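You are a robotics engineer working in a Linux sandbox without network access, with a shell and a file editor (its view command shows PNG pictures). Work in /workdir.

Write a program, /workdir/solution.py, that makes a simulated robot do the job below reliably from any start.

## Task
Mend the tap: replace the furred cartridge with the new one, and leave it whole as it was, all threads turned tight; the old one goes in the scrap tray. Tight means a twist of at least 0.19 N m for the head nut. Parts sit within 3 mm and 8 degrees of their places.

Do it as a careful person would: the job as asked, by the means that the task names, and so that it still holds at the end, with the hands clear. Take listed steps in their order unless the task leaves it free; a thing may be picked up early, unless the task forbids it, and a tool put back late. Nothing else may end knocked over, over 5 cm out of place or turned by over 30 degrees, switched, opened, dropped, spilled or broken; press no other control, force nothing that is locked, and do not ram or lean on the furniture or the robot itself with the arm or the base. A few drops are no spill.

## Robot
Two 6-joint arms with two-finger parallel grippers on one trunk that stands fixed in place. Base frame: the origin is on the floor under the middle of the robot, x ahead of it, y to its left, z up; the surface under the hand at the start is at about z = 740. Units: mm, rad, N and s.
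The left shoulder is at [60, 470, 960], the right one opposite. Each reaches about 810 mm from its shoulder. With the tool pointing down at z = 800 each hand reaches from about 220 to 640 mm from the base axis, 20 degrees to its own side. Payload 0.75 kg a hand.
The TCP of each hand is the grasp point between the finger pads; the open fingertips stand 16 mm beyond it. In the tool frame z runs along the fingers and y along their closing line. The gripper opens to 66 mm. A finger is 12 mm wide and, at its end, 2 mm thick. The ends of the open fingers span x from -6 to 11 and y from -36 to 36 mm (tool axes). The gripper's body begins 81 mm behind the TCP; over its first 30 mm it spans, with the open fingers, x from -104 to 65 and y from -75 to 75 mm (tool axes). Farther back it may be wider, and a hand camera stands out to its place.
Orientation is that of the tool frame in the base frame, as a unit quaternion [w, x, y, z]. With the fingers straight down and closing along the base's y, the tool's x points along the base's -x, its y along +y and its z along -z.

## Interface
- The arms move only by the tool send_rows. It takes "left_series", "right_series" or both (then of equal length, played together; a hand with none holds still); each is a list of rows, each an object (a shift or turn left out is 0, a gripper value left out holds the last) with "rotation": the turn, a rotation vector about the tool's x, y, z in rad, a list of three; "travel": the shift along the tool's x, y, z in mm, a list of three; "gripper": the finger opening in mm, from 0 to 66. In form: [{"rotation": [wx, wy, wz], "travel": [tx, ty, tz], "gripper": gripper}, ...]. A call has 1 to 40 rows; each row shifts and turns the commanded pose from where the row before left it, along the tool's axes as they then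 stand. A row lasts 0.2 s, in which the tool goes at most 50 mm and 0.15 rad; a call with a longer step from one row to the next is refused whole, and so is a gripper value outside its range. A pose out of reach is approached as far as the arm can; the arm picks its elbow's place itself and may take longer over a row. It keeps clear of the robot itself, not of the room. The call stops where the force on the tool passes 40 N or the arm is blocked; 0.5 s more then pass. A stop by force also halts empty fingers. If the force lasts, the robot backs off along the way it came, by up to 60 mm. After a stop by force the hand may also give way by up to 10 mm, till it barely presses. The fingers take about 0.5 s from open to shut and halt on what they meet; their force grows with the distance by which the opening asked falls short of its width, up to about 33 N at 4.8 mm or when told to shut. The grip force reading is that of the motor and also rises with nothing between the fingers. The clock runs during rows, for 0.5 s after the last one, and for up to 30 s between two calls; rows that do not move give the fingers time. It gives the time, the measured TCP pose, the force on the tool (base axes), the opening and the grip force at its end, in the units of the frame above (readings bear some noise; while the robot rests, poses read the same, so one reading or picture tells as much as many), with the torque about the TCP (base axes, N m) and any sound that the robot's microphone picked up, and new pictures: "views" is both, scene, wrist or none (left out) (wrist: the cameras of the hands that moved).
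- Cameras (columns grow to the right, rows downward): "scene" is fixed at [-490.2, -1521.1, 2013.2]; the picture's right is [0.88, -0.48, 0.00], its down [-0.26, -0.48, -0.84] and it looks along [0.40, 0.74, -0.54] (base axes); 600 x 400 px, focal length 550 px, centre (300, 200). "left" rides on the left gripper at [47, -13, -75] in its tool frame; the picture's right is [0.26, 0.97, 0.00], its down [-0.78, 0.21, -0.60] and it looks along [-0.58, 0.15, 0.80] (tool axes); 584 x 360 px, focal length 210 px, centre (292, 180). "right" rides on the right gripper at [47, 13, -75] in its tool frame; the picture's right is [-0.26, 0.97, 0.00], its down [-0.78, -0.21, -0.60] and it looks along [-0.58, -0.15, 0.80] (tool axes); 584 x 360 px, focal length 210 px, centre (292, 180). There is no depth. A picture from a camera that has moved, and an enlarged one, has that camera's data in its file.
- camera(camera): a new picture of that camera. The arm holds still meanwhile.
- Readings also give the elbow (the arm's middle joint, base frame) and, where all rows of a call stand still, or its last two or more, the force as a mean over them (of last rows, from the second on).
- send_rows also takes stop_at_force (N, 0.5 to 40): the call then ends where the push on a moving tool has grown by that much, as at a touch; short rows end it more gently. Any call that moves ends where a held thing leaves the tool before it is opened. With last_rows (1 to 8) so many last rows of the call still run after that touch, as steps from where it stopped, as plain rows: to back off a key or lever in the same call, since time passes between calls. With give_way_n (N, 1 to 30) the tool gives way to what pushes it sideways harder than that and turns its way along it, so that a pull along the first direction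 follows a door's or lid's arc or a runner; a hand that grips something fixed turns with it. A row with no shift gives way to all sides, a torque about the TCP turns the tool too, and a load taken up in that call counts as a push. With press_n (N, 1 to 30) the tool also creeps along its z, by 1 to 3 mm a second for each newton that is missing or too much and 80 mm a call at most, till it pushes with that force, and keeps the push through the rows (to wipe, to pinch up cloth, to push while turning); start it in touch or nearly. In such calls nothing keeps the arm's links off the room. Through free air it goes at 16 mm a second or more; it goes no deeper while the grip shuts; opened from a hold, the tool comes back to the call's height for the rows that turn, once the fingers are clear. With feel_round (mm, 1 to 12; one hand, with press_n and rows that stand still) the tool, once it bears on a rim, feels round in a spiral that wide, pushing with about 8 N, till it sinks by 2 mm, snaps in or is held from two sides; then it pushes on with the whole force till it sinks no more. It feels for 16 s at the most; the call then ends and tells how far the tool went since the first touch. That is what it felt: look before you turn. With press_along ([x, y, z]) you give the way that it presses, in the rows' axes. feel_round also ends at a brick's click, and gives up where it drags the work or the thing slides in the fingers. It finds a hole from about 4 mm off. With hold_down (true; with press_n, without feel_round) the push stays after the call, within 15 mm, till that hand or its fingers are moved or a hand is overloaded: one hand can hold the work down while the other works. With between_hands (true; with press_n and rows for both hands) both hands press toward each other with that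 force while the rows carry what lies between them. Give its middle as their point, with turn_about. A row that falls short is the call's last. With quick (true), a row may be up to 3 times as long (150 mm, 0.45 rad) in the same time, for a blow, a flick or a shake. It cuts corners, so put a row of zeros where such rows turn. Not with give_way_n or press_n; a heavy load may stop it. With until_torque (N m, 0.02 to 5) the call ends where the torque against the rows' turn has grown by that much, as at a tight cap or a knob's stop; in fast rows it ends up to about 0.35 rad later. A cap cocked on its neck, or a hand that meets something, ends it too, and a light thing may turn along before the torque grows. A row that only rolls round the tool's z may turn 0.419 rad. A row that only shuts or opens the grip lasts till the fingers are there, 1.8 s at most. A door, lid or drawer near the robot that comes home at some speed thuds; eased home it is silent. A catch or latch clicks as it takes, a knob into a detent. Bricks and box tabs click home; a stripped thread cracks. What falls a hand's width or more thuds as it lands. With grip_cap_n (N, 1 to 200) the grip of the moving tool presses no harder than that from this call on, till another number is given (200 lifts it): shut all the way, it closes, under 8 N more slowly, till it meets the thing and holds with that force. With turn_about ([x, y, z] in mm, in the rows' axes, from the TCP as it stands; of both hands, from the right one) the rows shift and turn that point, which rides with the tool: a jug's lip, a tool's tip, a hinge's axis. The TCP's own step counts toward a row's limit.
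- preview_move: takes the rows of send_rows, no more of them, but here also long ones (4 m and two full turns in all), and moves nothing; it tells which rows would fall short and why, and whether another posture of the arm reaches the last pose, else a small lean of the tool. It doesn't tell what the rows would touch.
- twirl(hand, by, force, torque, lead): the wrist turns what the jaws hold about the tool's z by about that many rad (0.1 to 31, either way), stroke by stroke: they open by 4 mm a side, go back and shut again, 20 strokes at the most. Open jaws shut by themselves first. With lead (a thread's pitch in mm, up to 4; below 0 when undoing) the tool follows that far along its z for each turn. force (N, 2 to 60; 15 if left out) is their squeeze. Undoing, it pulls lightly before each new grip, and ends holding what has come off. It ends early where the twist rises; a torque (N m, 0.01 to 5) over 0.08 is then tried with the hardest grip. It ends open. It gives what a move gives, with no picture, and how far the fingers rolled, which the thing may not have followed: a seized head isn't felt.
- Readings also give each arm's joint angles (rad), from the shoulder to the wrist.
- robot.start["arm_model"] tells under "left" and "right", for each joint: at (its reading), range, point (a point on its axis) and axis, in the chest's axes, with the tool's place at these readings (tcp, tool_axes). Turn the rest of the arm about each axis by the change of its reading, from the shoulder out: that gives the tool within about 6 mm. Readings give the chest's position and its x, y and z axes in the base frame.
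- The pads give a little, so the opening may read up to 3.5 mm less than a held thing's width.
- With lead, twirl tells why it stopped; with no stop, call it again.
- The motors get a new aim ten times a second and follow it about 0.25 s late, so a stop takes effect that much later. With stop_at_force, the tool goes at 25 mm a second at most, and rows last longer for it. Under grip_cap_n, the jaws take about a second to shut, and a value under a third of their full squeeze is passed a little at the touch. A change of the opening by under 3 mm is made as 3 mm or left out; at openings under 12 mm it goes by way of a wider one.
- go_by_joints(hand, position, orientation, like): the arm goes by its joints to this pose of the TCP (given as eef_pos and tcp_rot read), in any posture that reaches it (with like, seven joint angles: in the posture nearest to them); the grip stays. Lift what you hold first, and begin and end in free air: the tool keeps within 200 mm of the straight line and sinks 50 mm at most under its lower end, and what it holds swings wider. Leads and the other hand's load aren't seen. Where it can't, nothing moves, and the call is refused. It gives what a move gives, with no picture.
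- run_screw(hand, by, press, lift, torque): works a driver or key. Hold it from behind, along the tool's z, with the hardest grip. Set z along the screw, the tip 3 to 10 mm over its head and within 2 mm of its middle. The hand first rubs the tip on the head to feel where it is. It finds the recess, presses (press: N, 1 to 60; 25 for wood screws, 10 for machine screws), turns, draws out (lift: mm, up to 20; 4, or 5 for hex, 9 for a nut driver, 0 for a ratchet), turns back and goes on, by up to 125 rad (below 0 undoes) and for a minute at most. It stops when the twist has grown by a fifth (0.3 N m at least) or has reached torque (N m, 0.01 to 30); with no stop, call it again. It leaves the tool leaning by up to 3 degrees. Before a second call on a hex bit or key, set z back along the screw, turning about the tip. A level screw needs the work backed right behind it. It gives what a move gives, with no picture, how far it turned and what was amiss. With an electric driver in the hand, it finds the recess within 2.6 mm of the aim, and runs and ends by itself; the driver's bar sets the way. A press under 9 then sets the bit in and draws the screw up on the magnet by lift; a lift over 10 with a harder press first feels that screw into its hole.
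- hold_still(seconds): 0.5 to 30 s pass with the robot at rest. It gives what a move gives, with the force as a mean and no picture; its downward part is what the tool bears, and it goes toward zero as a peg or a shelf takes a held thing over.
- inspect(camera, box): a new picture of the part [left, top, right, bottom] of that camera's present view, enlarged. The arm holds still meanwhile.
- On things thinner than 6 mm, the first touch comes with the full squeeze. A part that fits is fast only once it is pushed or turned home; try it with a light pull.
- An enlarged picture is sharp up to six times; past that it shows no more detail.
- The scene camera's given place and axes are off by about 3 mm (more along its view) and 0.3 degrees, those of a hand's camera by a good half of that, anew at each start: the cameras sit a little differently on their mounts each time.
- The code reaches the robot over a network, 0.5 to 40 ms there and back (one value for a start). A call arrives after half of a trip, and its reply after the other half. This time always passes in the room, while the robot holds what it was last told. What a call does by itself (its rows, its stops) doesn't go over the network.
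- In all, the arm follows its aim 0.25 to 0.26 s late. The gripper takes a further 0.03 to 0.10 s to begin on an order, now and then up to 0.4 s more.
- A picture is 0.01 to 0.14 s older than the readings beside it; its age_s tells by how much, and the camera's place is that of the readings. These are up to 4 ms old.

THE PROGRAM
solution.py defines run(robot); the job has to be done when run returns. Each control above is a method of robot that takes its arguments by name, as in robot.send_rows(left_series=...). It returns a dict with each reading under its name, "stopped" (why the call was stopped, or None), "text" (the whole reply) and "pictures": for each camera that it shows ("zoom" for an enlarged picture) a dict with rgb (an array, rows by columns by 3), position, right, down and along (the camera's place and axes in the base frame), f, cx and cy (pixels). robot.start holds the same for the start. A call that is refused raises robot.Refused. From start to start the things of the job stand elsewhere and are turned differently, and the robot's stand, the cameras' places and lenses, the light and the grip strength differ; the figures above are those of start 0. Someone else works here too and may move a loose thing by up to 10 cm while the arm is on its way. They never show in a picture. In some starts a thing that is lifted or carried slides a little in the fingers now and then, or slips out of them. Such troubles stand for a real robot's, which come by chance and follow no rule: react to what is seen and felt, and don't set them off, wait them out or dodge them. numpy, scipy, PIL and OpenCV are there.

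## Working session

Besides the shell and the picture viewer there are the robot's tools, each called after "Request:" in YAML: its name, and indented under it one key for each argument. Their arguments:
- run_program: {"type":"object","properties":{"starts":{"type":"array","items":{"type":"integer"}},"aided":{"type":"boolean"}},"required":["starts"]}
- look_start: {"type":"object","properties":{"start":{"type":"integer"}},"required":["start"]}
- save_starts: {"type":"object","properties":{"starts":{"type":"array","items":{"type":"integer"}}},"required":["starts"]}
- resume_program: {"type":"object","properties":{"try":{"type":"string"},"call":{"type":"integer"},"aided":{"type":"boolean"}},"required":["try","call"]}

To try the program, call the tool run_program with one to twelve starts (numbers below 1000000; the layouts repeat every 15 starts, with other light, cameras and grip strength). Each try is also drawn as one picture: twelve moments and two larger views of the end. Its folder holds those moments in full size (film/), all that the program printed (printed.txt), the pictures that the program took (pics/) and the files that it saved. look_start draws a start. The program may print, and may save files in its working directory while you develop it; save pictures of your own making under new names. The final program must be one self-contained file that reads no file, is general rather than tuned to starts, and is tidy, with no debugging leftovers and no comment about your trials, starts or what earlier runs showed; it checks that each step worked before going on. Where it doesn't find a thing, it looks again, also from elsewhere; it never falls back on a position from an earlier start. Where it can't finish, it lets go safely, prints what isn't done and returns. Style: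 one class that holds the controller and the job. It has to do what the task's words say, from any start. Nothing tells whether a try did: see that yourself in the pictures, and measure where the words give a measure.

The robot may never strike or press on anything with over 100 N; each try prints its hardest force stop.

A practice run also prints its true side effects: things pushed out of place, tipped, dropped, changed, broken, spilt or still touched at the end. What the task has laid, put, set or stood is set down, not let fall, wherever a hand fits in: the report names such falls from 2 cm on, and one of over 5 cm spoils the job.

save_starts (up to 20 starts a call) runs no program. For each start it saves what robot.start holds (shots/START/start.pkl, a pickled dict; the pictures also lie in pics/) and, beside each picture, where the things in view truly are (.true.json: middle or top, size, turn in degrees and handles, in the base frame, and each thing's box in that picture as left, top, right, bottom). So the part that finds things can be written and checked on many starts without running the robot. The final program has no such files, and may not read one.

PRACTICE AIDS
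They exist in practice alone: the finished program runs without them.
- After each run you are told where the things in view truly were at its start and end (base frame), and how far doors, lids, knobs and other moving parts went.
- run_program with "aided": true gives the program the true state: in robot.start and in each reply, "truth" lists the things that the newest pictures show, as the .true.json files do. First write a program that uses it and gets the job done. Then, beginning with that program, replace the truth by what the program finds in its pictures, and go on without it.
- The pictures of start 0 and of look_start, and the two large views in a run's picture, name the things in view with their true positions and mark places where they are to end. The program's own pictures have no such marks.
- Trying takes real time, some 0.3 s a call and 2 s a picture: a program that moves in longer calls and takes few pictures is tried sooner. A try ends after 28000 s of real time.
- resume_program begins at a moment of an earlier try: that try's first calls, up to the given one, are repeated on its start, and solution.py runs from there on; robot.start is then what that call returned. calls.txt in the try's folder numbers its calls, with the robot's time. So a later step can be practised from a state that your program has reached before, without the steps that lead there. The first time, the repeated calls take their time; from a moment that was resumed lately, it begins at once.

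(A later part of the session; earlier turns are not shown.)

Request:
run_program:
  starts: [0,2,3,4,5,6,7,8,9,10,11,12]
  aided: true

```text
start 0: the program ran to its end; ended at 332 s after 253 calls; force stops 0; side effects: none; picture: runs/022_start0/film.png
truly, at the start (base frame, mm): new cartridge middle [446.0, -225.0, 789.0], turned -90.0 degrees; head nut middle [396.0, -90.0, 871.0], turned -90.0 degrees; push cap middle [396.0, -90.0, 904.0], turned -90.0 degrees; scrap top [393.0, 121.0, 744.0], turned -94.0 degrees; scrap tray middle [393.0, 121.0, 755.0], turned -94.0 degrees; leaflet middle [591.0, -19.0, 873.0], turned -88.0 degrees
truly, at the end (base frame, mm): new cartridge middle [446.0, -225.0, 789.0], turned -90.0 degrees; thrust ring middle [446.0, -224.0, 795.0], turned -142.0 degrees; return spring middle [323.0, -305.0, 786.0], turned -42.0 degrees; head nut middle [323.0, -306.0, 761.0], turned -42.0 degrees; push cap middle [326.0, -224.0, 758.0], turned -143.0 degrees; furred cartridge middle [396.0, -90.0, 871.0], turned -89.0 degrees; leaflet middle [591.0, -19.0, 873.0], turned -88.0 degrees; scrap tray middle [393.0, 121.0, 755.0], turned -94.0 degrees; blue tube middle [270.0, -510.0, 743.0]; blue connector middle [398.0, -474.0, 748.0], turned -90.0 degrees; blue connector middle [398.0, -546.0, 748.0], turned -90.0 degrees; pink connector middle [398.0, -604.0, 748.0], turned -90.0 degrees
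[ 0.12 -0.04  0.04] rot=[ 0.01 -0.02 -0.  ]
   locate head nut c=[  0.   0. 139.] tilt=0 yaw=-29.0 believed [  0.    0.  117.5]
#134 t=215 close nut foot=[ 3.59  0.   25.19] lean=0.01 r p=[  2.8   2.1 142.7] Fz=0.5 Tz=0.0 gap=42.2 q=[0.82 0.6  1.27 0.08 1.26 0.1 ]
   HOLD nut off [ 0.  -0.   0.3] tilt 1 gap 41.2 
   lower#150 11(-0.7,0.2|2) 8(0.4,0.9|1) 4(-1.7,-0.5|1) 2(-2.5,-0.8|1) -0(-2.4,-0.7|6) -> -0.5
#150 t=234 let go nut r p=[ -69.5 -213.9   24.7] Fz=6.5 Tz=0.02 gap=41.2 q=[0.52 0.34 2.26 0.09 0.54 0.1 ]
   after head nut c=[ -73. -216.   21.] tilt=0 yaw=-42.0 believed [ -72.69 -215.81   -0.43]
   sight#159 r at [  3.   3. 180.] good=141 shift=[-0.19  0.08 -0.16] rot=[0.02 0.04 0.01]
   locate thrust ring c=[ -1.  -1. 136.] tilt=0 yaw=-89.0 believed [  0.    0.  131.5]
   lower#172 7(-0.8,0.0|3) 5(-0.7,0.0|3) 3(-0.4,0.3|2) 1(-0.0,0.6|3) 0(-0.1,0.5|7) 0(-0.0,0.5|11) -> 0.3
#183 t=266 close ring foot=[ 4.54  0.   19.66] lean=0.01 r p=[  3.1   3.  151.2] Fz=-0.6 Tz=-0.01 gap=29.1 q=[0.82 0.6  1.25 0.08 1.28 0.09]
   HOLD ring off [-0.   0.2  0.1] tilt 0 gap 28.7 
   sight#193 r at [  51. -135.  126.] good=130 shift=[-0.11  0.01 -0.35] rot=[-0.16  0.    0.05]
   lower#220 52(-0.5,-0.2|3) 49(-0.9,-0.3|3) 45(0.2,0.3|2) 42(0.2,0.6|4) 38(-0.9,0.4|2) 34(-0.6,0.6|3) 31(-0.3,0.9|2) 28(-0.9,0.5|3) 24(-1.1,0.3|2) 21(-1.0,0.4|3) 17(-1.1,0.4|2) 14(-0.6,0.6|4) 10(-0.6,0.6|4) 7(-0.4,0.8|3) 2(-0.3,0.8|3) -0(-0.5,0.9|3) -1(-0.1,1.1|8) -1(1.3,1.6|15) -> -0.7
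ring short -0.6535047592508079
#220 t=297 let go ring r p=[  55.7 -133.2   68.5] Fz=14.8 Tz=0.04 gap=28.7 q=[0.53 0.56 1.62 0.08 0.94 0.59]
   after thrust ring c=[  50. -134.   55.] tilt=0 yaw=-142.0 believed [  51.43 -133.37   49.03]
   sight#229 l at [ -1.  -1. 211.] good=63 shift=[ 0.04  0.1  -0.14] rot=[0.03 0.02 0.03]
   locate furred cartridge c=[  0.   0. 131.] tilt=0 yaw=-89.0 believed [ 0.  0. 86.]
#241 t=324 close old cartridge foot=[39.35  0.   67.18] lean=0.54 l p=[ -0.6   1.  163.8] Fz=0.2 Tz=0.05 gap=8.0 q=[ 1.04  0.79  0.96 -0.03  0.84 -0.01]
#247 t=328 let go old cartridge l p=[ -1.8   3.6 166.3] Fz=-1.5 Tz=0.03 gap=8.0 q=[ 1.04  0.79  0.95 -0.03  0.88 -0.01]
   after furred cartridge c=[  0.   0. 131.] tilt=0 yaw=-89.0 believed [-1.82  3.76 88.41]
Traceback (most recent call last):
  File "solution.py", line 33, in run
    try: s.run(); print('DONE')
         ~~~~~^^
  File "/workdir/tap.py", line 823, in run
    assert self.take(left, self.old)
           ~~~~~~~~~^^^^^^^^^^^^^^^^
AssertionError

start 2: the program ran to its end; ended at 134 s after 112 calls; force stops 0; side effects: none; picture: runs/022_start2/film.png
truly, at the start (base frame, mm): new cartridge middle [446.0, -125.0, 789.0], turned -90.0 degrees; head nut middle [396.0, 10.0, 871.0], turned -90.0 degrees; push cap middle [396.0, 10.0, 904.0], turned -90.0 degrees; scrap top [358.0, 209.0, 744.0], turned -87.0 degrees; scrap tray middle [358.0, 209.0, 755.0], turned -87.0 degrees; leaflet middle [624.0, 89.0, 873.0], turned -86.0 degrees; blue connector middle [398.0, -374.0, 748.0], turned -90.0 degrees; blue tube middle [270.0, -410.0, 743.0]
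truly, at the end (base frame, mm): new cartridge middle [446.0, -125.0, 789.0], turned -90.0 degrees; return spring middle [396.0, 10.0, 896.0], turned -90.0 degrees; head nut middle [396.0, 10.0, 871.0], turned -90.0 degrees; push cap middle [328.0, -126.0, 758.0], turned -93.0 degrees; furred cartridge middle [396.0, 10.0, 871.0], turned -90.0 degrees; scrap top [358.0, 209.0, 744.0], turned -87.0 degrees; scrap tray middle [358.0, 209.0, 755.0], turned -87.0 degrees; leaflet middle [624.0, 89.0, 873.0], turned -86.0 degrees; blue tube middle [270.0, -410.0, 743.0]; blue connector middle [398.0, -374.0, 748.0], turned -90.0 degrees; blue connector middle [398.0, -446.0, 748.0], turned -90.0 degrees; pink connector middle [398.0, -504.0, 748.0], turned -90.0 degrees
3 0.03 0.11]
   sight#27 r at [-15. -22. 213.] good=107 shift=[-0.1   0.11 -0.11] rot=[ 0.02 -0.03 -0.07]
   sight#30 r at [  1.   3. 218.] good=79 shift=[ 0.01 -0.31  0.19] rot=[-0.04  0.    0.06]
   locate push cap c=[  0.   0. 164.] tilt=0 yaw=-90.0 believed [  0.   0. 145.]
#36 t=57 close cap foot=[ 8.21 -0.   25.87] lean=0.20 r p=[  1.3   2.6 172. ] Fz=0.5 Tz=-0.04 gap=36.3 q=[0.95 0.77 0.89 0.02 1.3  0.1 ]
   TEXT 37 ['heard: pop']
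   HOLD cap off [ 0.8 -1.3  0.6] tilt 0 gap 36.3 
   lower#53 13(2.4,3.1|2) 10(2.5,2.1|2) 5(2.2,2.0|2) 3(2.6,2.7|2) -1(1.4,0.9|4) -1(1.3,1.0|11) -> -0.7
#53 t=74 let go cap r p=[ -66.9 -131.8   26.3] Fz=11.0 Tz=0.01 gap=36.3 q=[0.89 0.53 1.89 0.02 0.54 0.1 ]
   after push cap c=[ -68. -136.   18.] tilt=0 yaw=-93.0 believed [ -68.9  -134.36   -0.76]
   sight#63 l at [  1.   0. 200.] good=128 shift=[-0.16 -0.08 -0.22] rot=[-0.03  0.03 -0.01]
   STOP 99 send_rows stopped in row 4 (left hand): the torque grew by the amount asked; the commanded pose is now the measured one
undo 0 [-17.02 -27.16   4.04] 2.259950667936264 False 0.0
Traceback (most recent call last):
  File "solution.py", line 33, in run
    try: s.run(); print('DONE')
         ~~~~~^^
  File "/workdir/tap.py", line 817, in run
    self.unscrew()
    ~~~~~~~~~~~~^^
  File "/workdir/tap.py", line 763, in unscrew
    self.start_stroke(arm, 2.)
    ~~~~~~~~~~~~~~~~~^^^^^^^^^
  File "/workdir/tap.py", line 736, in start_stroke
    self.settle(arm, goal, 1.)
    ~~~~~~~~~~~^^^^^^^^^^^^^^^
  File "/workdir/tap.py", line 435, in settle
    self.follow(arm, [target])
    ~~~~~~~~~~~^^^^^^^^^^^^^^^
  File "/workdir/dbg.py", line 44, in follow
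    super().follow(arm,*a,**k)
    ~~~~~~~~~~~~~~^^^^^^^^^^^^
  File "/workdir/tap.py", line 397, in follow
    stopped = self.send(arm, path + arm.sag + FRICTION * leads, **options)
  File "/workdir/tap.py", line 378, in send
    stopped = self.call("send_rows", **{arm.name + "_series": rows[:40]}, **options)["stopped"]
              ~~~~~~~~~^^^^^^^^^^^^^^^^^^^^^^^^^^^^^^^^^^^^^^^^^^^^^^^^^^^^^^^^^^^^^
  File "/workdir/dbg.py", line 18, in call
    r=super().call(control,**kw); s.ncall+=1
  File "/workdir/tap.py", line 357, in call
    reply = getattr(self.robot, control)(**arguments)
Refused: row 1 steps farther than a row can; nothing moved

start 3: the program ran to its end; ended at 181 s after 153 calls; force stops 1, the hardest at 67 N; side effects: none; picture: runs/022_start3/film.png
truly, at the start (base frame, mm): new cartridge middle [446.0, -125.0, 789.0], turned -90.0 degrees; head nut middle [396.0, 10.0, 871.0], turned -90.0 degrees; push cap middle [396.0, 10.0, 904.0], turned -90.0 degrees; scrap top [345.0, 162.0, 744.0], turned -90.0 degrees; scrap tray middle [345.0, 162.0, 755.0], turned -90.0 degrees; leaflet middle [661.0, 43.0, 873.0], turned -102.0 degrees
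truly, at the end (base frame, mm): new cartridge middle [446.0, -125.0, 789.0], turned -90.0 degrees; return spring middle [396.0, 10.0, 896.0], turned -85.0 degrees; head nut middle [396.0, 10.0, 872.0], turned -85.0 degrees; push cap middle [325.0, -122.0, 758.0], turned -78.0 degrees; furred cartridge middle [396.0, 10.0, 871.0], turned -90.0 degrees; scrap top [345.0, 162.0, 744.0], turned -90.0 degrees; scrap tray middle [345.0, 162.0, 755.0], turned -90.0 degrees; leaflet middle [661.0, 43.0, 873.0], turned -102.0 degrees; blue connector middle [398.0, -374.0, 748.0], turned -90.0 degrees
19 r at [-31. -45. 245.] good=122 shift=[-1.43 -0.27  0.66] rot=[ 0.19 -0.08  0.11]
   sight#21 r at [-30. -43. 251.] good=186 shift=[ 0.11 -0.77 -0.47] rot=[-0.16  0.01 -0.11]
   sight#23 r at [-64. -95. 227.] good=128 shift=[0.34 1.27 0.28] rot=[-0.08 -0.14  0.13]
   sight#25 r at [-28. -45. 240.] good=188 shift=[-0.04 -0.22 -0.14] rot=[-0.04  0.04 -0.1 ]
   sight#27 r at [-15. -21. 214.] good=102 shift=[-0.    0.17  0.33] rot=[ 0.03 -0.03 -0.04]
   sight#30 r at [  3.   1. 218.] good=76 shift=[-0.01  0.12  0.71] rot=[ 0.06  0.04 -0.06]
   locate push cap c=[  0.   0. 164.] tilt=0 yaw=-90.0 believed [  0.   0. 145.]
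#51 t=68 close cap foot=[ 5.56  0.   23.15] lean=0.20 r p=[  0.7   0.7 168.8] Fz=-0.1 Tz=-0.02 gap=36.4 q=[0.94 0.72 0.97 0.09 1.23 0.04]
   TEXT 53 ['heard: pop']
   HOLD cap off [-1.3 -1.3  0.8] tilt 1 gap 36.4 
   lower#66 6(-1.0,-1.4|2) 5(-0.0,-0.2|2) 1(-0.4,-0.5|2) -1(0.1,1.3|3) -1(0.1,2.0|8) -> -1.2
#66 t=85 let go cap r p=[ -69.5 -132.1   22.6] Fz=7.9 Tz=-0.05 gap=36.4 q=[ 0.87  0.52  1.93  0.21  0.48 -0.33]
   after push cap c=[ -71. -132.   18.] tilt=0 yaw=-78.0 believed [ -69.73 -131.69   -0.79]
   sight#76 l at [  2.  -1. 201.] good=126 shift=[ 0.13  0.26 -0.38] rot=[ 0.06 -0.01 -0.02]
   STOP 112 send_rows stopped in row 8 (left hand): the held thing left the tool; the commanded pose is now the measured one
undo 0 [-27.16 -21.11   4.8 ] 1.4588579568726072 True 0.0
   lower#123 3(1.3,-0.3|0) 3(1.4,-0.7|0) -0(0.9,-0.5|2) -3(-0.5,-0.6|1) -4(-1.0,-0.4|0) -4(-0.6,-0.9|1) -4(-0.8,-1.4|2) -6(-1.0,-2.1|3) -> -6.0
   STOP 126 send_rows stopped in row 12 (left hand): the force on the tool passed its limit at 67 N (the readings are from after the stop); the commanded pose is now the measured one
   sight#132 r at [ -0.   2. 202.] good=63 shift=[-0.   -0.15  0.04] rot=[-0.04 -0.01  0.04]
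   locate head nut c=[  0.   0. 132.] tilt=0 yaw=-84.0 believed [  0.    0.  117.5]
#141 t=172 close nut foot=[ 6.59  0.   25.75] lean=0.19 r p=[  0.9   1.2 144. ] Fz=0.4 Tz=0.0 gap=42.2 q=[0.94 0.75 1.02 0.08 1.17 0.04]
#147 t=176 let go nut r p=[  0.1   0.1 146.4] Fz=2.8 Tz=0.06 gap=41.7 q=[0.94 0.75 1.   0.08 1.19 0.03]
   after head nut c=[  0.   0. 132.] tilt=0 yaw=-85.0 believed [ -0.88  -1.64 119.85]
Traceback (most recent call last):
  File "solution.py", line 33, in run
    try: s.run(); print('DONE')
         ~~~~~^^
  File "/workdir/tap.py", line 818, in run
    assert self.take(right, self.nut)
           ~~~~~~~~~^^^^^^^^^^^^^^^^^
AssertionError

start 4: the program ran to its end; ended at 614 s after 487 calls; force stops 0; side effects: none; picture: runs/022_start4/film.png
truly, at the start (base frame, mm): new cartridge middle [446.0, -175.0, 789.0], turned -90.0 degrees; head nut middle [396.0, -40.0, 871.0], turned -90.0 degrees; push cap middle [396.0, -40.0, 904.0], turned -90.0 degrees; scrap top [414.0, 162.0, 744.0], turned -109.0 degrees; leaflet middle [619.0, -127.0, 873.0], turned -88.0 degrees; blue connector middle [398.0, -424.0, 748.0], turned -90.0 degrees; scrap tray middle [414.0, 162.0, 755.0], turned -109.0 degrees; blue tube middle [270.0, -460.0, 743.0]; blue connector middle [398.0, -496.0, 748.0], turned -90.0 degrees
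truly, at the end (base frame, mm): head nut middle [396.0, -40.0, 871.0], turned -53.0 degrees; push cap middle [396.0, -40.0, 904.0], turned -92.0 degrees; furred cartridge middle [416.0, 157.0, 789.0], turned -75.0 degrees; scrap top [414.0, 162.0, 744.0], turned -109.0 degrees; blue tube middle [270.0, -460.0, 743.0]; blue connector middle [398.0, -424.0, 748.0], turned -90.0 degrees; scrap tray middle [414.0, 162.0, 755.0], turned -109.0 degrees; blue connector middle [398.0, -496.0, 748.0], turned -90.0 degrees; pink connector middle [398.0, -554.0, 748.0], turned -90.0 degrees
 0. 131.] tilt=0 yaw=-102.0 believed [ 0.39 -0.04 86.51]
   locate head nut c=[ -74. -218.   21.] tilt=0 yaw=-60.0 believed [ -73.27 -216.75   -1.23]
#331 t=409 close nut foot=[ 4.58  0.   26.55] lean=0.05 r p=[ -70.6 -215.    25.5] Fz=-0.1 Tz=0.02 gap=42.7 q=[0.66 0.4  2.15 0.02 0.59 0.01]
   HOLD nut off [ 0.4  1.4 -0.1] tilt 1 gap 42.0 
   sight#340 r at [  3.   5. 204.] good=96 shift=[-0.56  0.38  0.28] rot=[0.04 0.04 0.13]
   lower#380 70(0.1,0.6|1) 67(-0.0,0.2|2) 63(-0.1,-0.1|2) 61(-0.1,-0.0|2) 56(-0.5,-0.4|2) 51(-0.9,0.2|2) 48(-1.0,-0.0|2) 41(-1.5,-0.9|2) 39(-1.1,-0.6|3) 36(-0.7,-0.2|1) 33(-0.6,0.2|2) 30(-0.5,0.3|2) 26(-0.3,0.1|3) 21(-1.0,-0.6|-0) 18(-0.2,0.1|2) 15(-0.5,-0.1|3) 11(0.0,0.6|3) 8(0.0,0.3|2) 4(-0.2,0.2|2) 0(-0.6,-0.5|7) 0(-0.5,-0.3|7) -0(-0.1,0.3|13) -> -0.1
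nut short -0.10050709147100179
#380 t=452 let go nut r p=[  1.9   2.8 144.1] Fz=12.7 Tz=0.13 gap=41.4 q=[0.89 0.75 1.01 0.01 1.37 0.02]
   after head nut c=[  0.   0. 139.] tilt=0 yaw=-56.0 believed [ -0.16   0.42 117.46]
   sight#387 r at [  0.   1. 204.] good=92 shift=[ 0.26 -0.04 -0.11] rot=[ 0.01 -0.03 -0.04]
screw 2.002270457377456 0.12 None 140.75704209095284
screw 1.9978546530336896 0.13 None 138.61517629403716
screw 2.0041188189101296 0.14 None 136.23054705697214
screw 1.99646327394592 0.13 None 135.44013722928366
   STOP 429 send_rows stopped in row 25 (right hand): the torque grew by the amount asked; the commanded pose is now the measured one
screw 1.1449406292304214 -0.43 stopped in row 25 (right hand): the torque grew by the amount asked; the commanded pose is now the measured one 132.0860948461028
1.14:0.29 1.17:0.43 1.20:0.41 1.22:0.60
   locate push cap c=[ -70. -137.   18.] tilt=0 yaw=-138.0 believed [ -69.6  -135.84   -0.21]
#449 t=576 close cap foot=[ 4.15  0.   24.67] lean=0.04 r p=[ -66.5 -136.3   24.6] Fz=1.0 Tz=-0.01 gap=36.4 q=[ 0.83  0.53  1.9  -0.04  0.74  0.82]
   HOLD cap off [ 0.7  0.5 -0.8] tilt 1 gap 36.4 
   sight#458 r at [ -1.   3. 209.] good=109 shift=[ 0.06 -0.01 -0.1 ] rot=[-0.02 -0.02  0.1 ]
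   lower#481 41(-0.2,0.4|3) 37(0.6,1.0|3) 30(-0.4,-0.3|2) 28(-0.2,0.4|1) 27(0.2,1.0|3) 24(-0.0,0.9|2) 16(-0.3,0.3|3) 13(-0.4,0.3|3) 8(-0.9,-0.0|1) 6(-0.5,0.4|3) 2(-0.2,0.0|2) 2(0.1,0.5|6) 1(0.2,0.5|13) -> 1.2
cap short 1.2157145676067955
   TEXT 482 ['heard: snap']
#482 t=606 let go cap r p=[  2.1   2.2 170.4] Fz=15.5 Tz=0.05 gap=36.3 q=[0.89 0.73 0.95 0.01 1.45 0.02]
   after push cap c=[  0.   0. 164.] tilt=0 yaw=-92.0 believed [  0.32   0.03 145.44]
DONE

start 5: the program ran to its end; ended at 612 s after 488 calls; force stops 0; side effects: none; picture: runs/022_start5/film.png
truly, at the start (base frame, mm): new cartridge middle [446.0, -175.0, 789.0], turned -90.0 degrees; head nut middle [396.0, -40.0, 871.0], turned -90.0 degrees; push cap middle [396.0, -40.0, 904.0], turned -90.0 degrees; scrap top [377.0, 161.0, 744.0], turned -114.0 degrees; scrap tray middle [377.0, 161.0, 755.0], turned -114.0 degrees; leaflet middle [651.0, -150.0, 873.0], turned -108.0 degrees; blue connector middle [398.0, -424.0, 748.0], turned -90.0 degrees; blue tube middle [270.0, -460.0, 743.0]
truly, at the end (base frame, mm): head nut middle [396.0, -40.0, 871.0], turned -29.0 degrees; push cap middle [396.0, -40.0, 904.0], turned -18.0 degrees; furred cartridge middle [377.0, 159.0, 789.0], turned -93.0 degrees; scrap top [377.0, 161.0, 744.0], turned -114.0 degrees; blue tube middle [270.0, -460.0, 743.0]; blue connector middle [398.0, -424.0, 748.0], turned -90.0 degrees; scrap tray middle [377.0, 161.0, 755.0], turned -114.0 degrees; blue connector middle [398.0, -496.0, 748.0], turned -90.0 degrees; pink connector middle [398.0, -554.0, 748.0], turned -90.0 degrees
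105.0 believed [ 0.23 -0.33 86.67]
   locate head nut c=[ -72. -217.   21.] tilt=0 yaw=-43.0 believed [ -70.66 -215.76   -2.15]
#333 t=402 close nut foot=[ 2.4  -0.   26.23] lean=-0.00 r p=[ -68.9 -214.1   24.1] Fz=0.3 Tz=0.02 gap=43.0 q=[0.68 0.4  2.14 0.02 0.59 0.03]
   HOLD nut off [-0.8 -0.   1.3] tilt 1 gap 43.0 
   sight#342 r at [ -1.   5. 204.] good=122 shift=[0.13 0.15 0.12] rot=[ 0.06 -0.03  0.03]
   lower#376 61(-0.1,-0.2|2) 57(0.1,0.4|2) 54(-0.2,0.1|1) 51(-0.1,0.1|1) 45(-0.5,-0.4|-0) 41(-0.9,-0.8|-0) 40(-0.4,-0.0|0) 33(-0.7,-0.9|1) 33(-0.6,-0.7|1) 33(-0.5,-0.5|1) 29(-0.3,0.1|1) 27(0.1,0.1|1) 21(-0.4,-0.6|0) 20(-0.2,-0.2|0) 19(-0.2,0.2|0) 14(-0.4,-0.3|1) 13(-0.1,0.0|0) 10(-0.2,0.0|0) 6(-0.4,-0.3|0) 4(-0.1,0.3|2) 1(-0.0,0.1|2) -1(0.3,0.2|4) -2(0.4,0.2|11) -> -1.5
nut short -1.5121242265643389
#376 t=440 let go nut r p=[  1.9   2.1 142.2] Fz=11.1 Tz=0.04 gap=42.6 q=[0.91 0.75 1.   0.01 1.36 0.06]
   after head nut c=[  0.   0. 139.] tilt=0 yaw=-28.0 believed [  0.52   0.43 116.12]
   sight#383 r at [ -0.   0. 205.] good=122 shift=[-0.07 -0.04 -0.14] rot=[-0.01  0.03  0.04]
screw 2.0489696774215274 0.15 None 137.80174926961323
screw 2.047564398783098 0.13 None 135.85928367303774
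screw 2.0501984219494407 0.17 None 135.47795980825555
screw 2.0002506746418076 0.16 None 131.84093422816522
   STOP 433 send_rows stopped in row 22 (right hand): the torque grew by the amount asked; the commanded pose is now the measured one
screw 0.9340356741161613 -0.28 stopped in row 22 (right hand): the torque grew by the amount asked; the commanded pose is now the measured one 132.02834799849057
0.93:0.43 0.96:0.46 0.99:0.71
   locate push cap c=[ -72. -136.   18.] tilt=0 yaw=-65.0 believed [ -71.39 -135.63   -0.93]
#450 t=575 close cap foot=[ 2.88  0.   23.95] lean=-0.00 r p=[ -68.3 -136.3   23. ] Fz=0.9 Tz=0.13 gap=36.3 q=[0.83 0.52 1.91 0.01 0.7  0.8 ]
   HOLD cap off [-0.2 -0.4  0.4] tilt 1 gap 36.3 
   sight#459 r at [ -1.   3. 208.] good=125 shift=[-0.02  0.02  0.1 ] rot=[ 0.01 -0.    0.01]
   TEXT 482 ['heard: snap']
   lower#482 33(-0.9,-1.8|-1) 33(-1.0,-1.9|-0) 30(0.4,-0.3|1) 29(0.7,0.2|2) 21(0.0,-0.7|0) 20(0.2,-0.3|2) 17(0.2,-0.5|2) 14(0.9,-0.3|2) 12(1.0,-0.1|2) 9(0.9,-0.3|3) 6(0.9,0.4|3) 3(0.8,0.6|2) 1(0.7,0.6|7) -0(0.8,0.8|11) -> -0.4
cap short -0.3850892730894202
#483 t=604 let go cap r p=[  2.6   3.2 168.5] Fz=13.2 Tz=0.03 gap=36.3 q=[0.91 0.75 0.93 0.01 1.45 0.05]
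   after push cap c=[  0.   0. 164.] tilt=0 yaw=-18.0 believed [  0.62   0.87 144.76]
DONE

start 6: the program ran to its end; ended at 671 s after 566 calls; force stops 0; side effects: none; picture: runs/022_start6/film.png
truly, at the start (base frame, mm): new cartridge middle [496.0, -175.0, 789.0], turned -90.0 degrees; head nut middle [446.0, -40.0, 871.0], turned -90.0 degrees; push cap middle [446.0, -40.0, 904.0], turned -90.0 degrees; scrap top [481.0, 167.0, 744.0], turned -98.0 degrees; scrap tray middle [481.0, 167.0, 755.0], turned -98.0 degrees; leaflet middle [705.0, -52.0, 873.0], turned -89.0 degrees
truly, at the end (base frame, mm): return spring middle [446.0, -40.0, 896.0], turned -71.0 degrees; head nut middle [446.0, -40.0, 871.0], turned -69.0 degrees; push cap middle [446.0, -40.0, 904.0], turned -94.0 degrees; furred cartridge middle [484.0, 163.0, 789.0], turned -101.0 degrees; scrap top [481.0, 167.0, 744.0], turned -98.0 degrees; blue tube middle [320.0, -460.0, 743.0]; blue connector middle [448.0, -424.0, 748.0], turned -90.0 degrees; blue connector middle [448.0, -496.0, 748.0], turned -90.0 degrees; scrap tray middle [481.0, 167.0, 755.0], turned -98.0 degrees; pink connector middle [448.0, -554.0, 748.0], turned -90.0 degrees
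-0.47 89.03]
   locate head nut c=[ -75. -215.   21.] tilt=0 yaw=-35.0 believed [ -75.12 -215.92    0.1 ]
#395 t=456 close nut foot=[ 5.67 -0.   26.39] lean=0.20 r p=[ -75.8 -215.2   27.1] Fz=-0.8 Tz=0.03 gap=42.8 q=[ 0.55  0.43  2.1   0.22  0.5  -0.77]
   HOLD nut off [ 1.2  1.8 -0.6] tilt 1 gap 42.8 
   sight#404 r at [  6.  -1. 205.] good=75 shift=[-0.   -0.05 -0.16] rot=[-0.02  0.01 -0.  ]
   lower#430 68(1.2,1.1|1) 59(0.2,0.1|0) 54(0.1,-0.1|-0) 54(0.3,0.3|-2) 50(-0.2,-0.7|0) 48(0.1,-0.6|0) 44(0.5,-0.8|2) 43(1.0,-0.4|1) 39(0.8,-0.5|2) 35(0.5,-0.8|2) 32(0.1,-1.0|2) 29(0.4,-0.9|2) 25(0.7,-0.5|2) 21(0.2,-1.0|3) 16(0.4,-0.8|2) 12(0.5,-0.9|2) 9(0.6,-0.9|2) 7(0.6,-0.7|2) 2(0.1,0.2|2) 1(-0.1,-0.3|7) 1(0.0,-0.3|12) -> 0.5
nut short 0.524410965207494
#430 t=488 let go nut r p=[  0.3  -0.  145. ] Fz=12.1 Tz=0.02 gap=42.4 q=[ 0.83  0.77  0.99 -0.02  1.23 -0.02]
   after head nut c=[  0.   0. 139.] tilt=0 yaw=-54.0 believed [ -0.12  -0.21 118.13]
   sight#437 r at [  1.   1. 202.] good=73 shift=[0.08 0.19 0.17] rot=[ 0.05 -0.04  0.01]
screw 2.0021329402941066 0.09 None 139.69317661237326
screw 1.9607251194305992 0.09 None 140.9384307457823
screw 1.9792827072070873 0.09 None 134.42566122719717
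screw 1.9605579703544447 0.06 None 134.778596143372
   STOP 502 send_rows stopped in row 24 (right hand): the torque grew by the amount asked; the commanded pose is now the measured one
screw 1.2283635313557257 -0.43 stopped in row 24 (right hand): the torque grew by the amount asked; the commanded pose is now the measured one 132.95886162085924
1.23:0.07 1.25:0.42 1.28:0.47 1.31:0.48 1.34:0.45 1.37:0.50 1.40:0.65
   locate push cap c=[ -71. -135.   18.] tilt=0 yaw=-96.0 believed [ -69.62 -134.55   -2.07]
#527 t=632 close cap foot=[ 6.26 -0.   22.8 ] lean=0.21 r p=[ -69.3 -133.    21.5] Fz=-1.1 Tz=-0.02 gap=36.8 q=[ 0.74  0.55  1.9  -0.01  0.54 -0.05]
   HOLD cap off [-0.6 -1.   1.1] tilt 0 gap 36.8 
   sight#536 r at [ -3.   2. 207.] good=72 shift=[-0.01  0.08 -0.12] rot=[0.   0.   0.02]
   TEXT 559 ['heard: snap']
   lower#560 40(0.0,0.1|2) 36(-0.4,-0.5|2) 34(0.3,-0.4|2) 31(0.2,-0.6|1) 30(1.1,0.0|2) 18(0.4,-0.1|2) 15(0.7,0.1|1) 13(0.4,0.1|2) 10(0.2,-0.4|3) 7(-0.3,-0.7|3) 4(0.3,0.6|3) 1(0.3,0.6|2) -0(0.8,1.0|7) -2(1.0,1.3|5) -2(1.0,1.2|11) -> -1.7
cap short -1.702907211885588
#561 t=663 let go cap r p=[  2.    2.3 167. ] Fz=15.4 Tz=0.02 gap=36.4 q=[ 0.83  0.74  0.98 -0.02  1.25 -0.03]
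   after push cap c=[  0.   0. 164.] tilt=0 yaw=-94.0 believed [  1.25   1.6  143.16]
DONE

start 7: the program ran to its end; ended at 326 s after 256 calls; force stops 1, the hardest at 40 N; side effects: tp old is still touched; picture: runs/022_start7/film.png
truly, at the start (base frame, mm): new cartridge middle [496.0, -225.0, 789.0], turned -90.0 degrees; head nut middle [446.0, -90.0, 871.0], turned -90.0 degrees; push cap middle [446.0, -90.0, 904.0], turned -90.0 degrees; scrap top [445.0, 129.0, 744.0], turned -94.0 degrees; scrap tray middle [445.0, 129.0, 755.0], turned -94.0 degrees; blue connector middle [448.0, -474.0, 748.0], turned -90.0 degrees; blue tube middle [320.0, -510.0, 743.0]; blue connector middle [448.0, -546.0, 748.0], turned -90.0 degrees; pink connector middle [448.0, -604.0, 748.0], turned -90.0 degrees
truly, at the end (base frame, mm): new cartridge middle [496.0, -225.0, 789.0], turned -90.0 degrees; thrust ring middle [496.0, -225.0, 795.0], turned -134.0 degrees; return spring middle [376.0, -305.0, 786.0], turned -59.0 degrees; head nut middle [377.0, -305.0, 761.0], turned -59.0 degrees; push cap middle [378.0, -224.0, 758.0], turned -54.0 degrees; furred cartridge middle [446.0, -89.0, 872.0], turned -89.0 degrees; scrap top [445.0, 129.0, 744.0], turned -94.0 degrees; scrap tray middle [445.0, 129.0, 755.0], turned -94.0 degrees; leaflet middle [716.0, -59.0, 873.0], turned -85.0 degrees; blue tube middle [320.0, -510.0, 743.0]; blue connector middle [448.0, -474.0, 748.0], turned -90.0 degrees; blue connector middle [448.0, -546.0, 748.0], turned -90.0 degrees; pink connector middle [448.0, -604.0, 748.0], turned -90.0 degrees

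   locate thrust ring c=[ -1.  -1. 137.] tilt=0 yaw=-90.0 believed [  0.    0.  131.5]
   lower#178 9(0.0,0.2|3) 7(0.3,0.2|3) 5(0.9,-0.7|3) 4(0.6,-0.7|3) 1(0.5,-1.1|3) -0(0.4,-1.2|6) -0(0.6,-0.9|10) -> -0.1
#199 t=270 close ring foot=[ 4.78 -0.   19.66] lean=0.01 r p=[  3.1   3.5 151.2] Fz=0.7 Tz=0.01 gap=29.4 q=[ 0.81  0.75  0.99 -0.07  1.38  0.04]
   HOLD ring off [ 0.1 -0.1  1.3] tilt 0 gap 29.4 
   sight#209 r at [  53. -135.  126.] good=124 shift=[0.54 0.08 0.35] rot=[ 0.05 -0.15 -0.07]
   lower#236 52(-0.7,-0.1|3) 49(-0.6,0.3|2) 45(-0.0,0.4|3) 42(0.0,0.4|3) 38(-0.5,0.2|2) 34(-1.0,-0.3|2) 30(-1.6,-0.1|2) 26(-1.7,-0.1|3) 24(-1.2,0.2|4) 21(-0.7,0.6|3) 17(0.3,1.0|3) 14(0.5,0.9|3) 11(-0.1,0.9|2) 7(0.1,0.9|3) 2(-0.8,0.5|2) 0(-0.5,0.8|3) -0(-0.3,0.8|7) -1(0.5,0.8|14) -> -0.5
ring short -0.5451802410950961
#236 t=301 let go ring r p=[  55.2 -134.1   68.6] Fz=13.6 Tz=-0.03 gap=29.2 q=[ 0.54  0.69  1.38 -0.07  1.04  0.54]
   after thrust ring c=[  50. -135.   55.] tilt=0 yaw=-134.0 believed [  49.68 -134.45   49.45]
   sight#245 l at [ -4.  -3. 206.] good=0 shift=[-0.07 -0.05  0.02] rot=[-0.    0.01 -0.02]
   locate furred cartridge c=[  0.   0. 131.] tilt=0 yaw=-90.0 believed [ 0.  0. 86.]
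   STOP 254 send_rows stopped in row 1 (left hand): the force on the tool passed its limit at 40 N (the readings are from after the stop); the commanded pose is now the measured one
Traceback (most recent call last):
  File "solution.py", line 33, in run
    try: s.run(); print('DONE')
         ~~~~~^^
  File "/workdir/tap.py", line 823, in run
    assert self.take(left, self.old)
           ~~~~~~~~~^^^^^^^^^^^^^^^^
  File "/workdir/tap.py", line 658, in take
    self.move(arm, tool_frame(part.foot + UP * part.grip, heading, arm.lean, PAD), 8., .8)
    ~~~~~~~~~^^^^^^^^^^^^^^^^^^^^^^^^^^^^^^^^^^^^^^^^^^^^^^^^^^^^^^^^^^^^^^^^^^^^^^^^^^^^^
  File "/workdir/tap.py", line 416, in move
    self.settle(arm, goal, within)
    ~~~~~~~~~~~^^^^^^^^^^^^^^^^^^^
  File "/workdir/tap.py", line 435, in settle
    self.follow(arm, [target])
    ~~~~~~~~~~~^^^^^^^^^^^^^^^
  File "/workdir/dbg.py", line 44, in follow
    super().follow(arm,*a,**k)
    ~~~~~~~~~~~~~~^^^^^^^^^^^^
  File "/workdir/tap.py", line 399, in follow
    raise Trouble("the %s arm was stopped (%s)" % (arm.name, stopped))
tap.Trouble: the left arm was stopped (stopped in row 1 (left hand): the force on the tool passed its limit at 40 N (the readings are from after the stop); the commanded pose is now the measured one)

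start 8: the program ran to its end; ended at 629 s after 495 calls; force stops 0; side effects: none; picture: runs/022_start8/film.png
truly, at the start (base frame, mm): new cartridge middle [446.0, -225.0, 789.0], turned -90.0 degrees; head nut middle [396.0, -90.0, 871.0], turned -90.0 degrees; push cap middle [396.0, -90.0, 904.0], turned -90.0 degrees; scrap top [399.0, 80.0, 744.0], turned -96.0 degrees; scrap tray middle [399.0, 80.0, 755.0], turned -96.0 degrees; leaflet middle [600.0, -177.0, 873.0], turned -88.0 degrees
truly, at the end (base frame, mm): new cartridge middle [396.0, -91.0, 871.0], turned -101.0 degrees; thrust ring middle [396.0, -90.0, 877.0], turned -90.0 degrees; head nut middle [396.0, -90.0, 871.0], turned -38.0 degrees; push cap middle [396.0, -90.0, 904.0], turned -94.0 degrees; furred cartridge middle [395.0, 77.0, 789.0], turned -111.0 degrees; scrap top [400.0, 80.0, 744.0], turned -96.0 degrees; blue tube middle [270.0, -510.0, 743.0]; blue connector middle [398.0, -474.0, 748.0], turned -90.0 degrees; blue connector middle [398.0, -546.0, 748.0], turned -90.0 degrees; scrap tray middle [400.0, 80.0, 755.0], turned -96.0 degrees; leaflet middle [600.0, -177.0, 873.0], turned -88.0 degrees; pink connector middle [398.0, -604.0, 748.0], turned -90.0 degrees
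ieved [-0.18 -0.77 85.94]
   locate head nut c=[ -74. -217.   21.] tilt=0 yaw=-53.0 believed [ -73.2  -216.42   -0.39]
#340 t=415 close nut foot=[ 2.76 -0.   26.59] lean=0.01 r p=[ -71.3 -214.6   26.2] Fz=-0.3 Tz=0.03 gap=43.2 q=[ 0.58  0.34  2.27 -0.03  0.5  -0.02]
   HOLD nut off [-1.3 -0.3  0.1] tilt 2 gap 43.2 
   sight#349 r at [  6.   1. 204.] good=114 shift=[-0.09  0.14  0.1 ] rot=[ 0.02 -0.01  0.01]
   lower#385 64(0.2,-0.9|2) 61(0.2,-0.7|2) 60(0.6,-0.2|2) 57(0.3,-0.7|2) 54(0.6,-0.4|2) 51(-0.1,0.3|1) 47(-0.3,-0.2|3) 43(-0.1,0.2|2) 39(-0.4,-0.2|2) 35(-0.6,-0.2|2) 30(-0.5,-0.4|0) 27(-0.0,-0.2|2) 25(0.2,0.5|2) 21(-0.2,-0.2|2) 15(-0.1,-0.2|1) 14(-0.1,-0.2|1) 11(-0.1,0.0|2) 8(-0.2,-0.3|2) 4(-0.2,-0.1|2) 0(0.5,0.5|1) -0(0.6,0.7|10) -> -0.1
nut short -0.06772797591503377
#385 t=455 let go nut r p=[  2.3   2.6 144. ] Fz=10.4 Tz=0.02 gap=43.2 q=[ 0.87  0.61  1.27 -0.04  1.23  0.02]
   after head nut c=[  0.   0. 139.] tilt=0 yaw=-37.0 believed [  0.51   0.54 117.64]
   sight#392 r at [  0.   0. 205.] good=125 shift=[ 0.04 -0.05 -0.02] rot=[-0.   -0.   -0.03]
screw 2.0024802989045627 0.12 None 140.26870665688162
screw 2.0004065956209063 0.16 None 138.29141294777253
screw 2.002050970583576 0.11 None 136.09413647287897
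screw 1.9933540229356645 0.16 None 134.8442754447731
   STOP 444 send_rows stopped in row 22 (right hand): the torque grew by the amount asked; the commanded pose is now the measured one
screw 0.8667847127632665 -0.27 stopped in row 22 (right hand): the torque grew by the amount asked; the commanded pose is now the measured one 132.94772527760634
0.87:0.15 0.89:0.49 0.92:0.43 0.95:0.44 0.98:0.47 1.00:0.69
   locate push cap c=[ -68. -135.   18.] tilt=0 yaw=-141.0 believed [ -68.56 -133.74   -0.22]
#465 t=598 close cap foot=[ 3.18 -0.   24.14] lean=-0.01 r p=[ -65.2 -133.1   23.9] Fz=0.0 Tz=0.0 gap=36.3 q=[ 0.76  0.46  2.05 -0.03  0.62  0.74]
   HOLD cap off [0.9 0.6 0.1] tilt 1 gap 36.3 
   sight#474 r at [  1.   2. 207.] good=128 shift=[-0.04 -0.    0.02] rot=[-0.02 -0.02  0.09]
   lower#489 38(0.0,0.7|3) 34(-0.1,0.3|3) 31(-0.1,-0.1|3) 27(0.3,0.5|3) 23(0.1,0.1|2) 18(-0.0,-0.6|3) 16(-0.1,-0.2|2) 13(-0.0,-0.6|3) 10(0.4,0.1|2) 6(0.3,-0.1|3) 2(-0.1,-0.6|2) 1(-0.1,-0.4|7) 0(0.0,-0.3|13) -> 0.3
cap short 0.2901800908171879
   TEXT 490 ['heard: snap']
#490 t=622 let go cap r p=[  2.1   2.2 168.5] Fz=16.4 Tz=-0.01 gap=36.3 q=[ 0.87  0.6   1.21 -0.04  1.33  0.03]
   after push cap c=[  0.   0. 164.] tilt=0 yaw=-94.0 believed [ -0.47  -0.52 144.59]
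DONE

start 9: the program ran to its end; ended at 144 s after 118 calls; force stops 0; side effects: tp nut is still touched; picture: runs/022_start9/film.png
truly, at the start (base frame, mm): new cartridge middle [446.0, -75.0, 789.0], turned -90.0 degrees; head nut middle [396.0, 60.0, 871.0], turned -90.0 degrees; push cap middle [396.0, 60.0, 904.0], turned -90.0 degrees; scrap top [312.0, 262.0, 744.0], turned -90.0 degrees; scrap tray middle [312.0, 262.0, 755.0], turned -90.0 degrees; leaflet middle [617.0, 57.0, 873.0], turned -90.0 degrees; blue connector middle [398.0, -324.0, 748.0], turned -90.0 degrees
truly, at the end (base frame, mm): new cartridge middle [446.0, -75.0, 789.0], turned -90.0 degrees; return spring middle [396.0, 60.0, 897.0], turned 12.0 degrees; head nut middle [396.0, 60.0, 872.0], turned 12.0 degrees; push cap middle [326.0, -74.0, 758.0], turned -48.0 degrees; furred cartridge middle [396.0, 61.0, 871.0], turned -89.0 degrees; scrap top [312.0, 262.0, 744.0], turned -90.0 degrees; leaflet middle [617.0, 57.0, 873.0], turned -90.0 degrees; scrap tray middle [312.0, 262.0, 755.0], turned -90.0 degrees; blue tube middle [270.0, -360.0, 743.0]; blue connector middle [398.0, -324.0, 748.0], turned -90.0 degrees; blue connector middle [398.0, -396.0, 748.0], turned -90.0 degrees; pink connector middle [398.0, -454.0, 748.0], turned -90.0 degrees
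 yaw=-90.0 believed [  0.   0. 145.]
#35 t=58 close cap foot=[ 9.05  0.   21.44] lean=0.40 r p=[  0.1   0.  168.3] Fz=3.0 Tz=0.03 gap=36.5 q=[0.97 0.79 0.9  0.07 1.1  0.06]
   TEXT 38 ['heard: pop']
   HOLD cap off [ 0.7 -0.8 -0.5] tilt 0 gap 36.5 
   lower#52 9(0.2,-0.4|2) 7(0.3,0.4|3) 3(0.2,0.2|3) 0(-0.1,0.1|4) 0(0.3,1.1|7) 0(0.5,1.9|13) -> 0.3
#52 t=76 let go cap r p=[ -69.5 -133.    23.6] Fz=13.4 Tz=0.05 gap=36.5 q=[ 0.81  0.62  1.78  0.67  0.59 -1.3 ]
   after push cap c=[ -70. -134.   18.] tilt=0 yaw=-48.0 believed [ -70.04 -132.91    0.43]
   sight#62 l at [ -1.  -2. 206.] good=152 shift=[-0.06  0.08 -0.34] rot=[0.01 0.03 0.02]
   STOP 98 send_rows stopped in row 4 (left hand): the held thing left the tool; the commanded pose is now the measured one
undo 0 [26.14 19.59 -0.47] 1.9134060891180666 True 0.0
   lower#112 8(1.3,0.0|3) 5(1.1,-0.4|3) 3(0.5,0.5|2) -0(0.1,0.9|2) -5(-1.7,2.6|0) -5(0.2,1.8|2) -5(0.2,1.8|2) -6(0.6,1.7|4) -7(3.0,0.8|5) -> -7.1
Traceback (most recent call last):
  File "solution.py", line 33, in run
    try: s.run(); print('DONE')
         ~~~~~^^
  File "/workdir/tap.py", line 817, in run
    self.unscrew()
    ~~~~~~~~~~~~^^
  File "/workdir/tap.py", line 779, in unscrew
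    return self.leave_nut(arm)
           ~~~~~~~~~~~~~~^^^^^
  File "/workdir/tap.py", line 758, in leave_nut
    self.move(arm, tool_frame(UP * 205, self.bearing(arm, AXIS), arm.lean), 8.)
    ~~~~~~~~~^^^^^^^^^^^^^^^^^^^^^^^^^^^^^^^^^^^^^^^^^^^^^^^^^^^^^^^^^^^^^^^^^^
  File "/workdir/tap.py", line 414, in move
    self.follow(arm, path, **options)
    ~~~~~~~~~~~^^^^^^^^^^^^^^^^^^^^^^
  File "/workdir/dbg.py", line 44, in follow
    super().follow(arm,*a,**k)
    ~~~~~~~~~~~~~~^^^^^^^^^^^^
  File "/workdir/tap.py", line 397, in follow
    stopped = self.send(arm, path + arm.sag + FRICTION * leads, **options)
  File "/workdir/tap.py", line 378, in send
    stopped = self.call("send_rows", **{arm.name + "_series": rows[:40]}, **options)["stopped"]
              ~~~~~~~~~^^^^^^^^^^^^^^^^^^^^^^^^^^^^^^^^^^^^^^^^^^^^^^^^^^^^^^^^^^^^^
  File "/workdir/dbg.py", line 18, in call
    r=super().call(control,**kw); s.ncall+=1
  File "/workdir/tap.py", line 357, in call
    reply = getattr(self.robot, control)(**arguments)
Refused: row 1 steps farther than a row can; nothing moved

start 10: the program ran to its end; ended at 362 s after 288 calls; force stops 0; side effects: none; picture: runs/022_start10/film.png
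truly, at the start (base frame, mm): new cartridge middle [496.0, -225.0, 789.0], turned -90.0 degrees; head nut middle [446.0, -90.0, 871.0], turned -90.0 degrees; push cap middle [446.0, -90.0, 904.0], turned -90.0 degrees; scrap top [410.0, 117.0, 744.0], turned -112.0 degrees; scrap tray middle [410.0, 117.0, 755.0], turned -112.0 degrees; blue connector middle [448.0, -474.0, 748.0], turned -90.0 degrees; leaflet middle [690.0, -123.0, 873.0], turned -101.0 degrees; blue tube middle [320.0, -510.0, 743.0]; blue connector middle [448.0, -546.0, 748.0], turned -90.0 degrees
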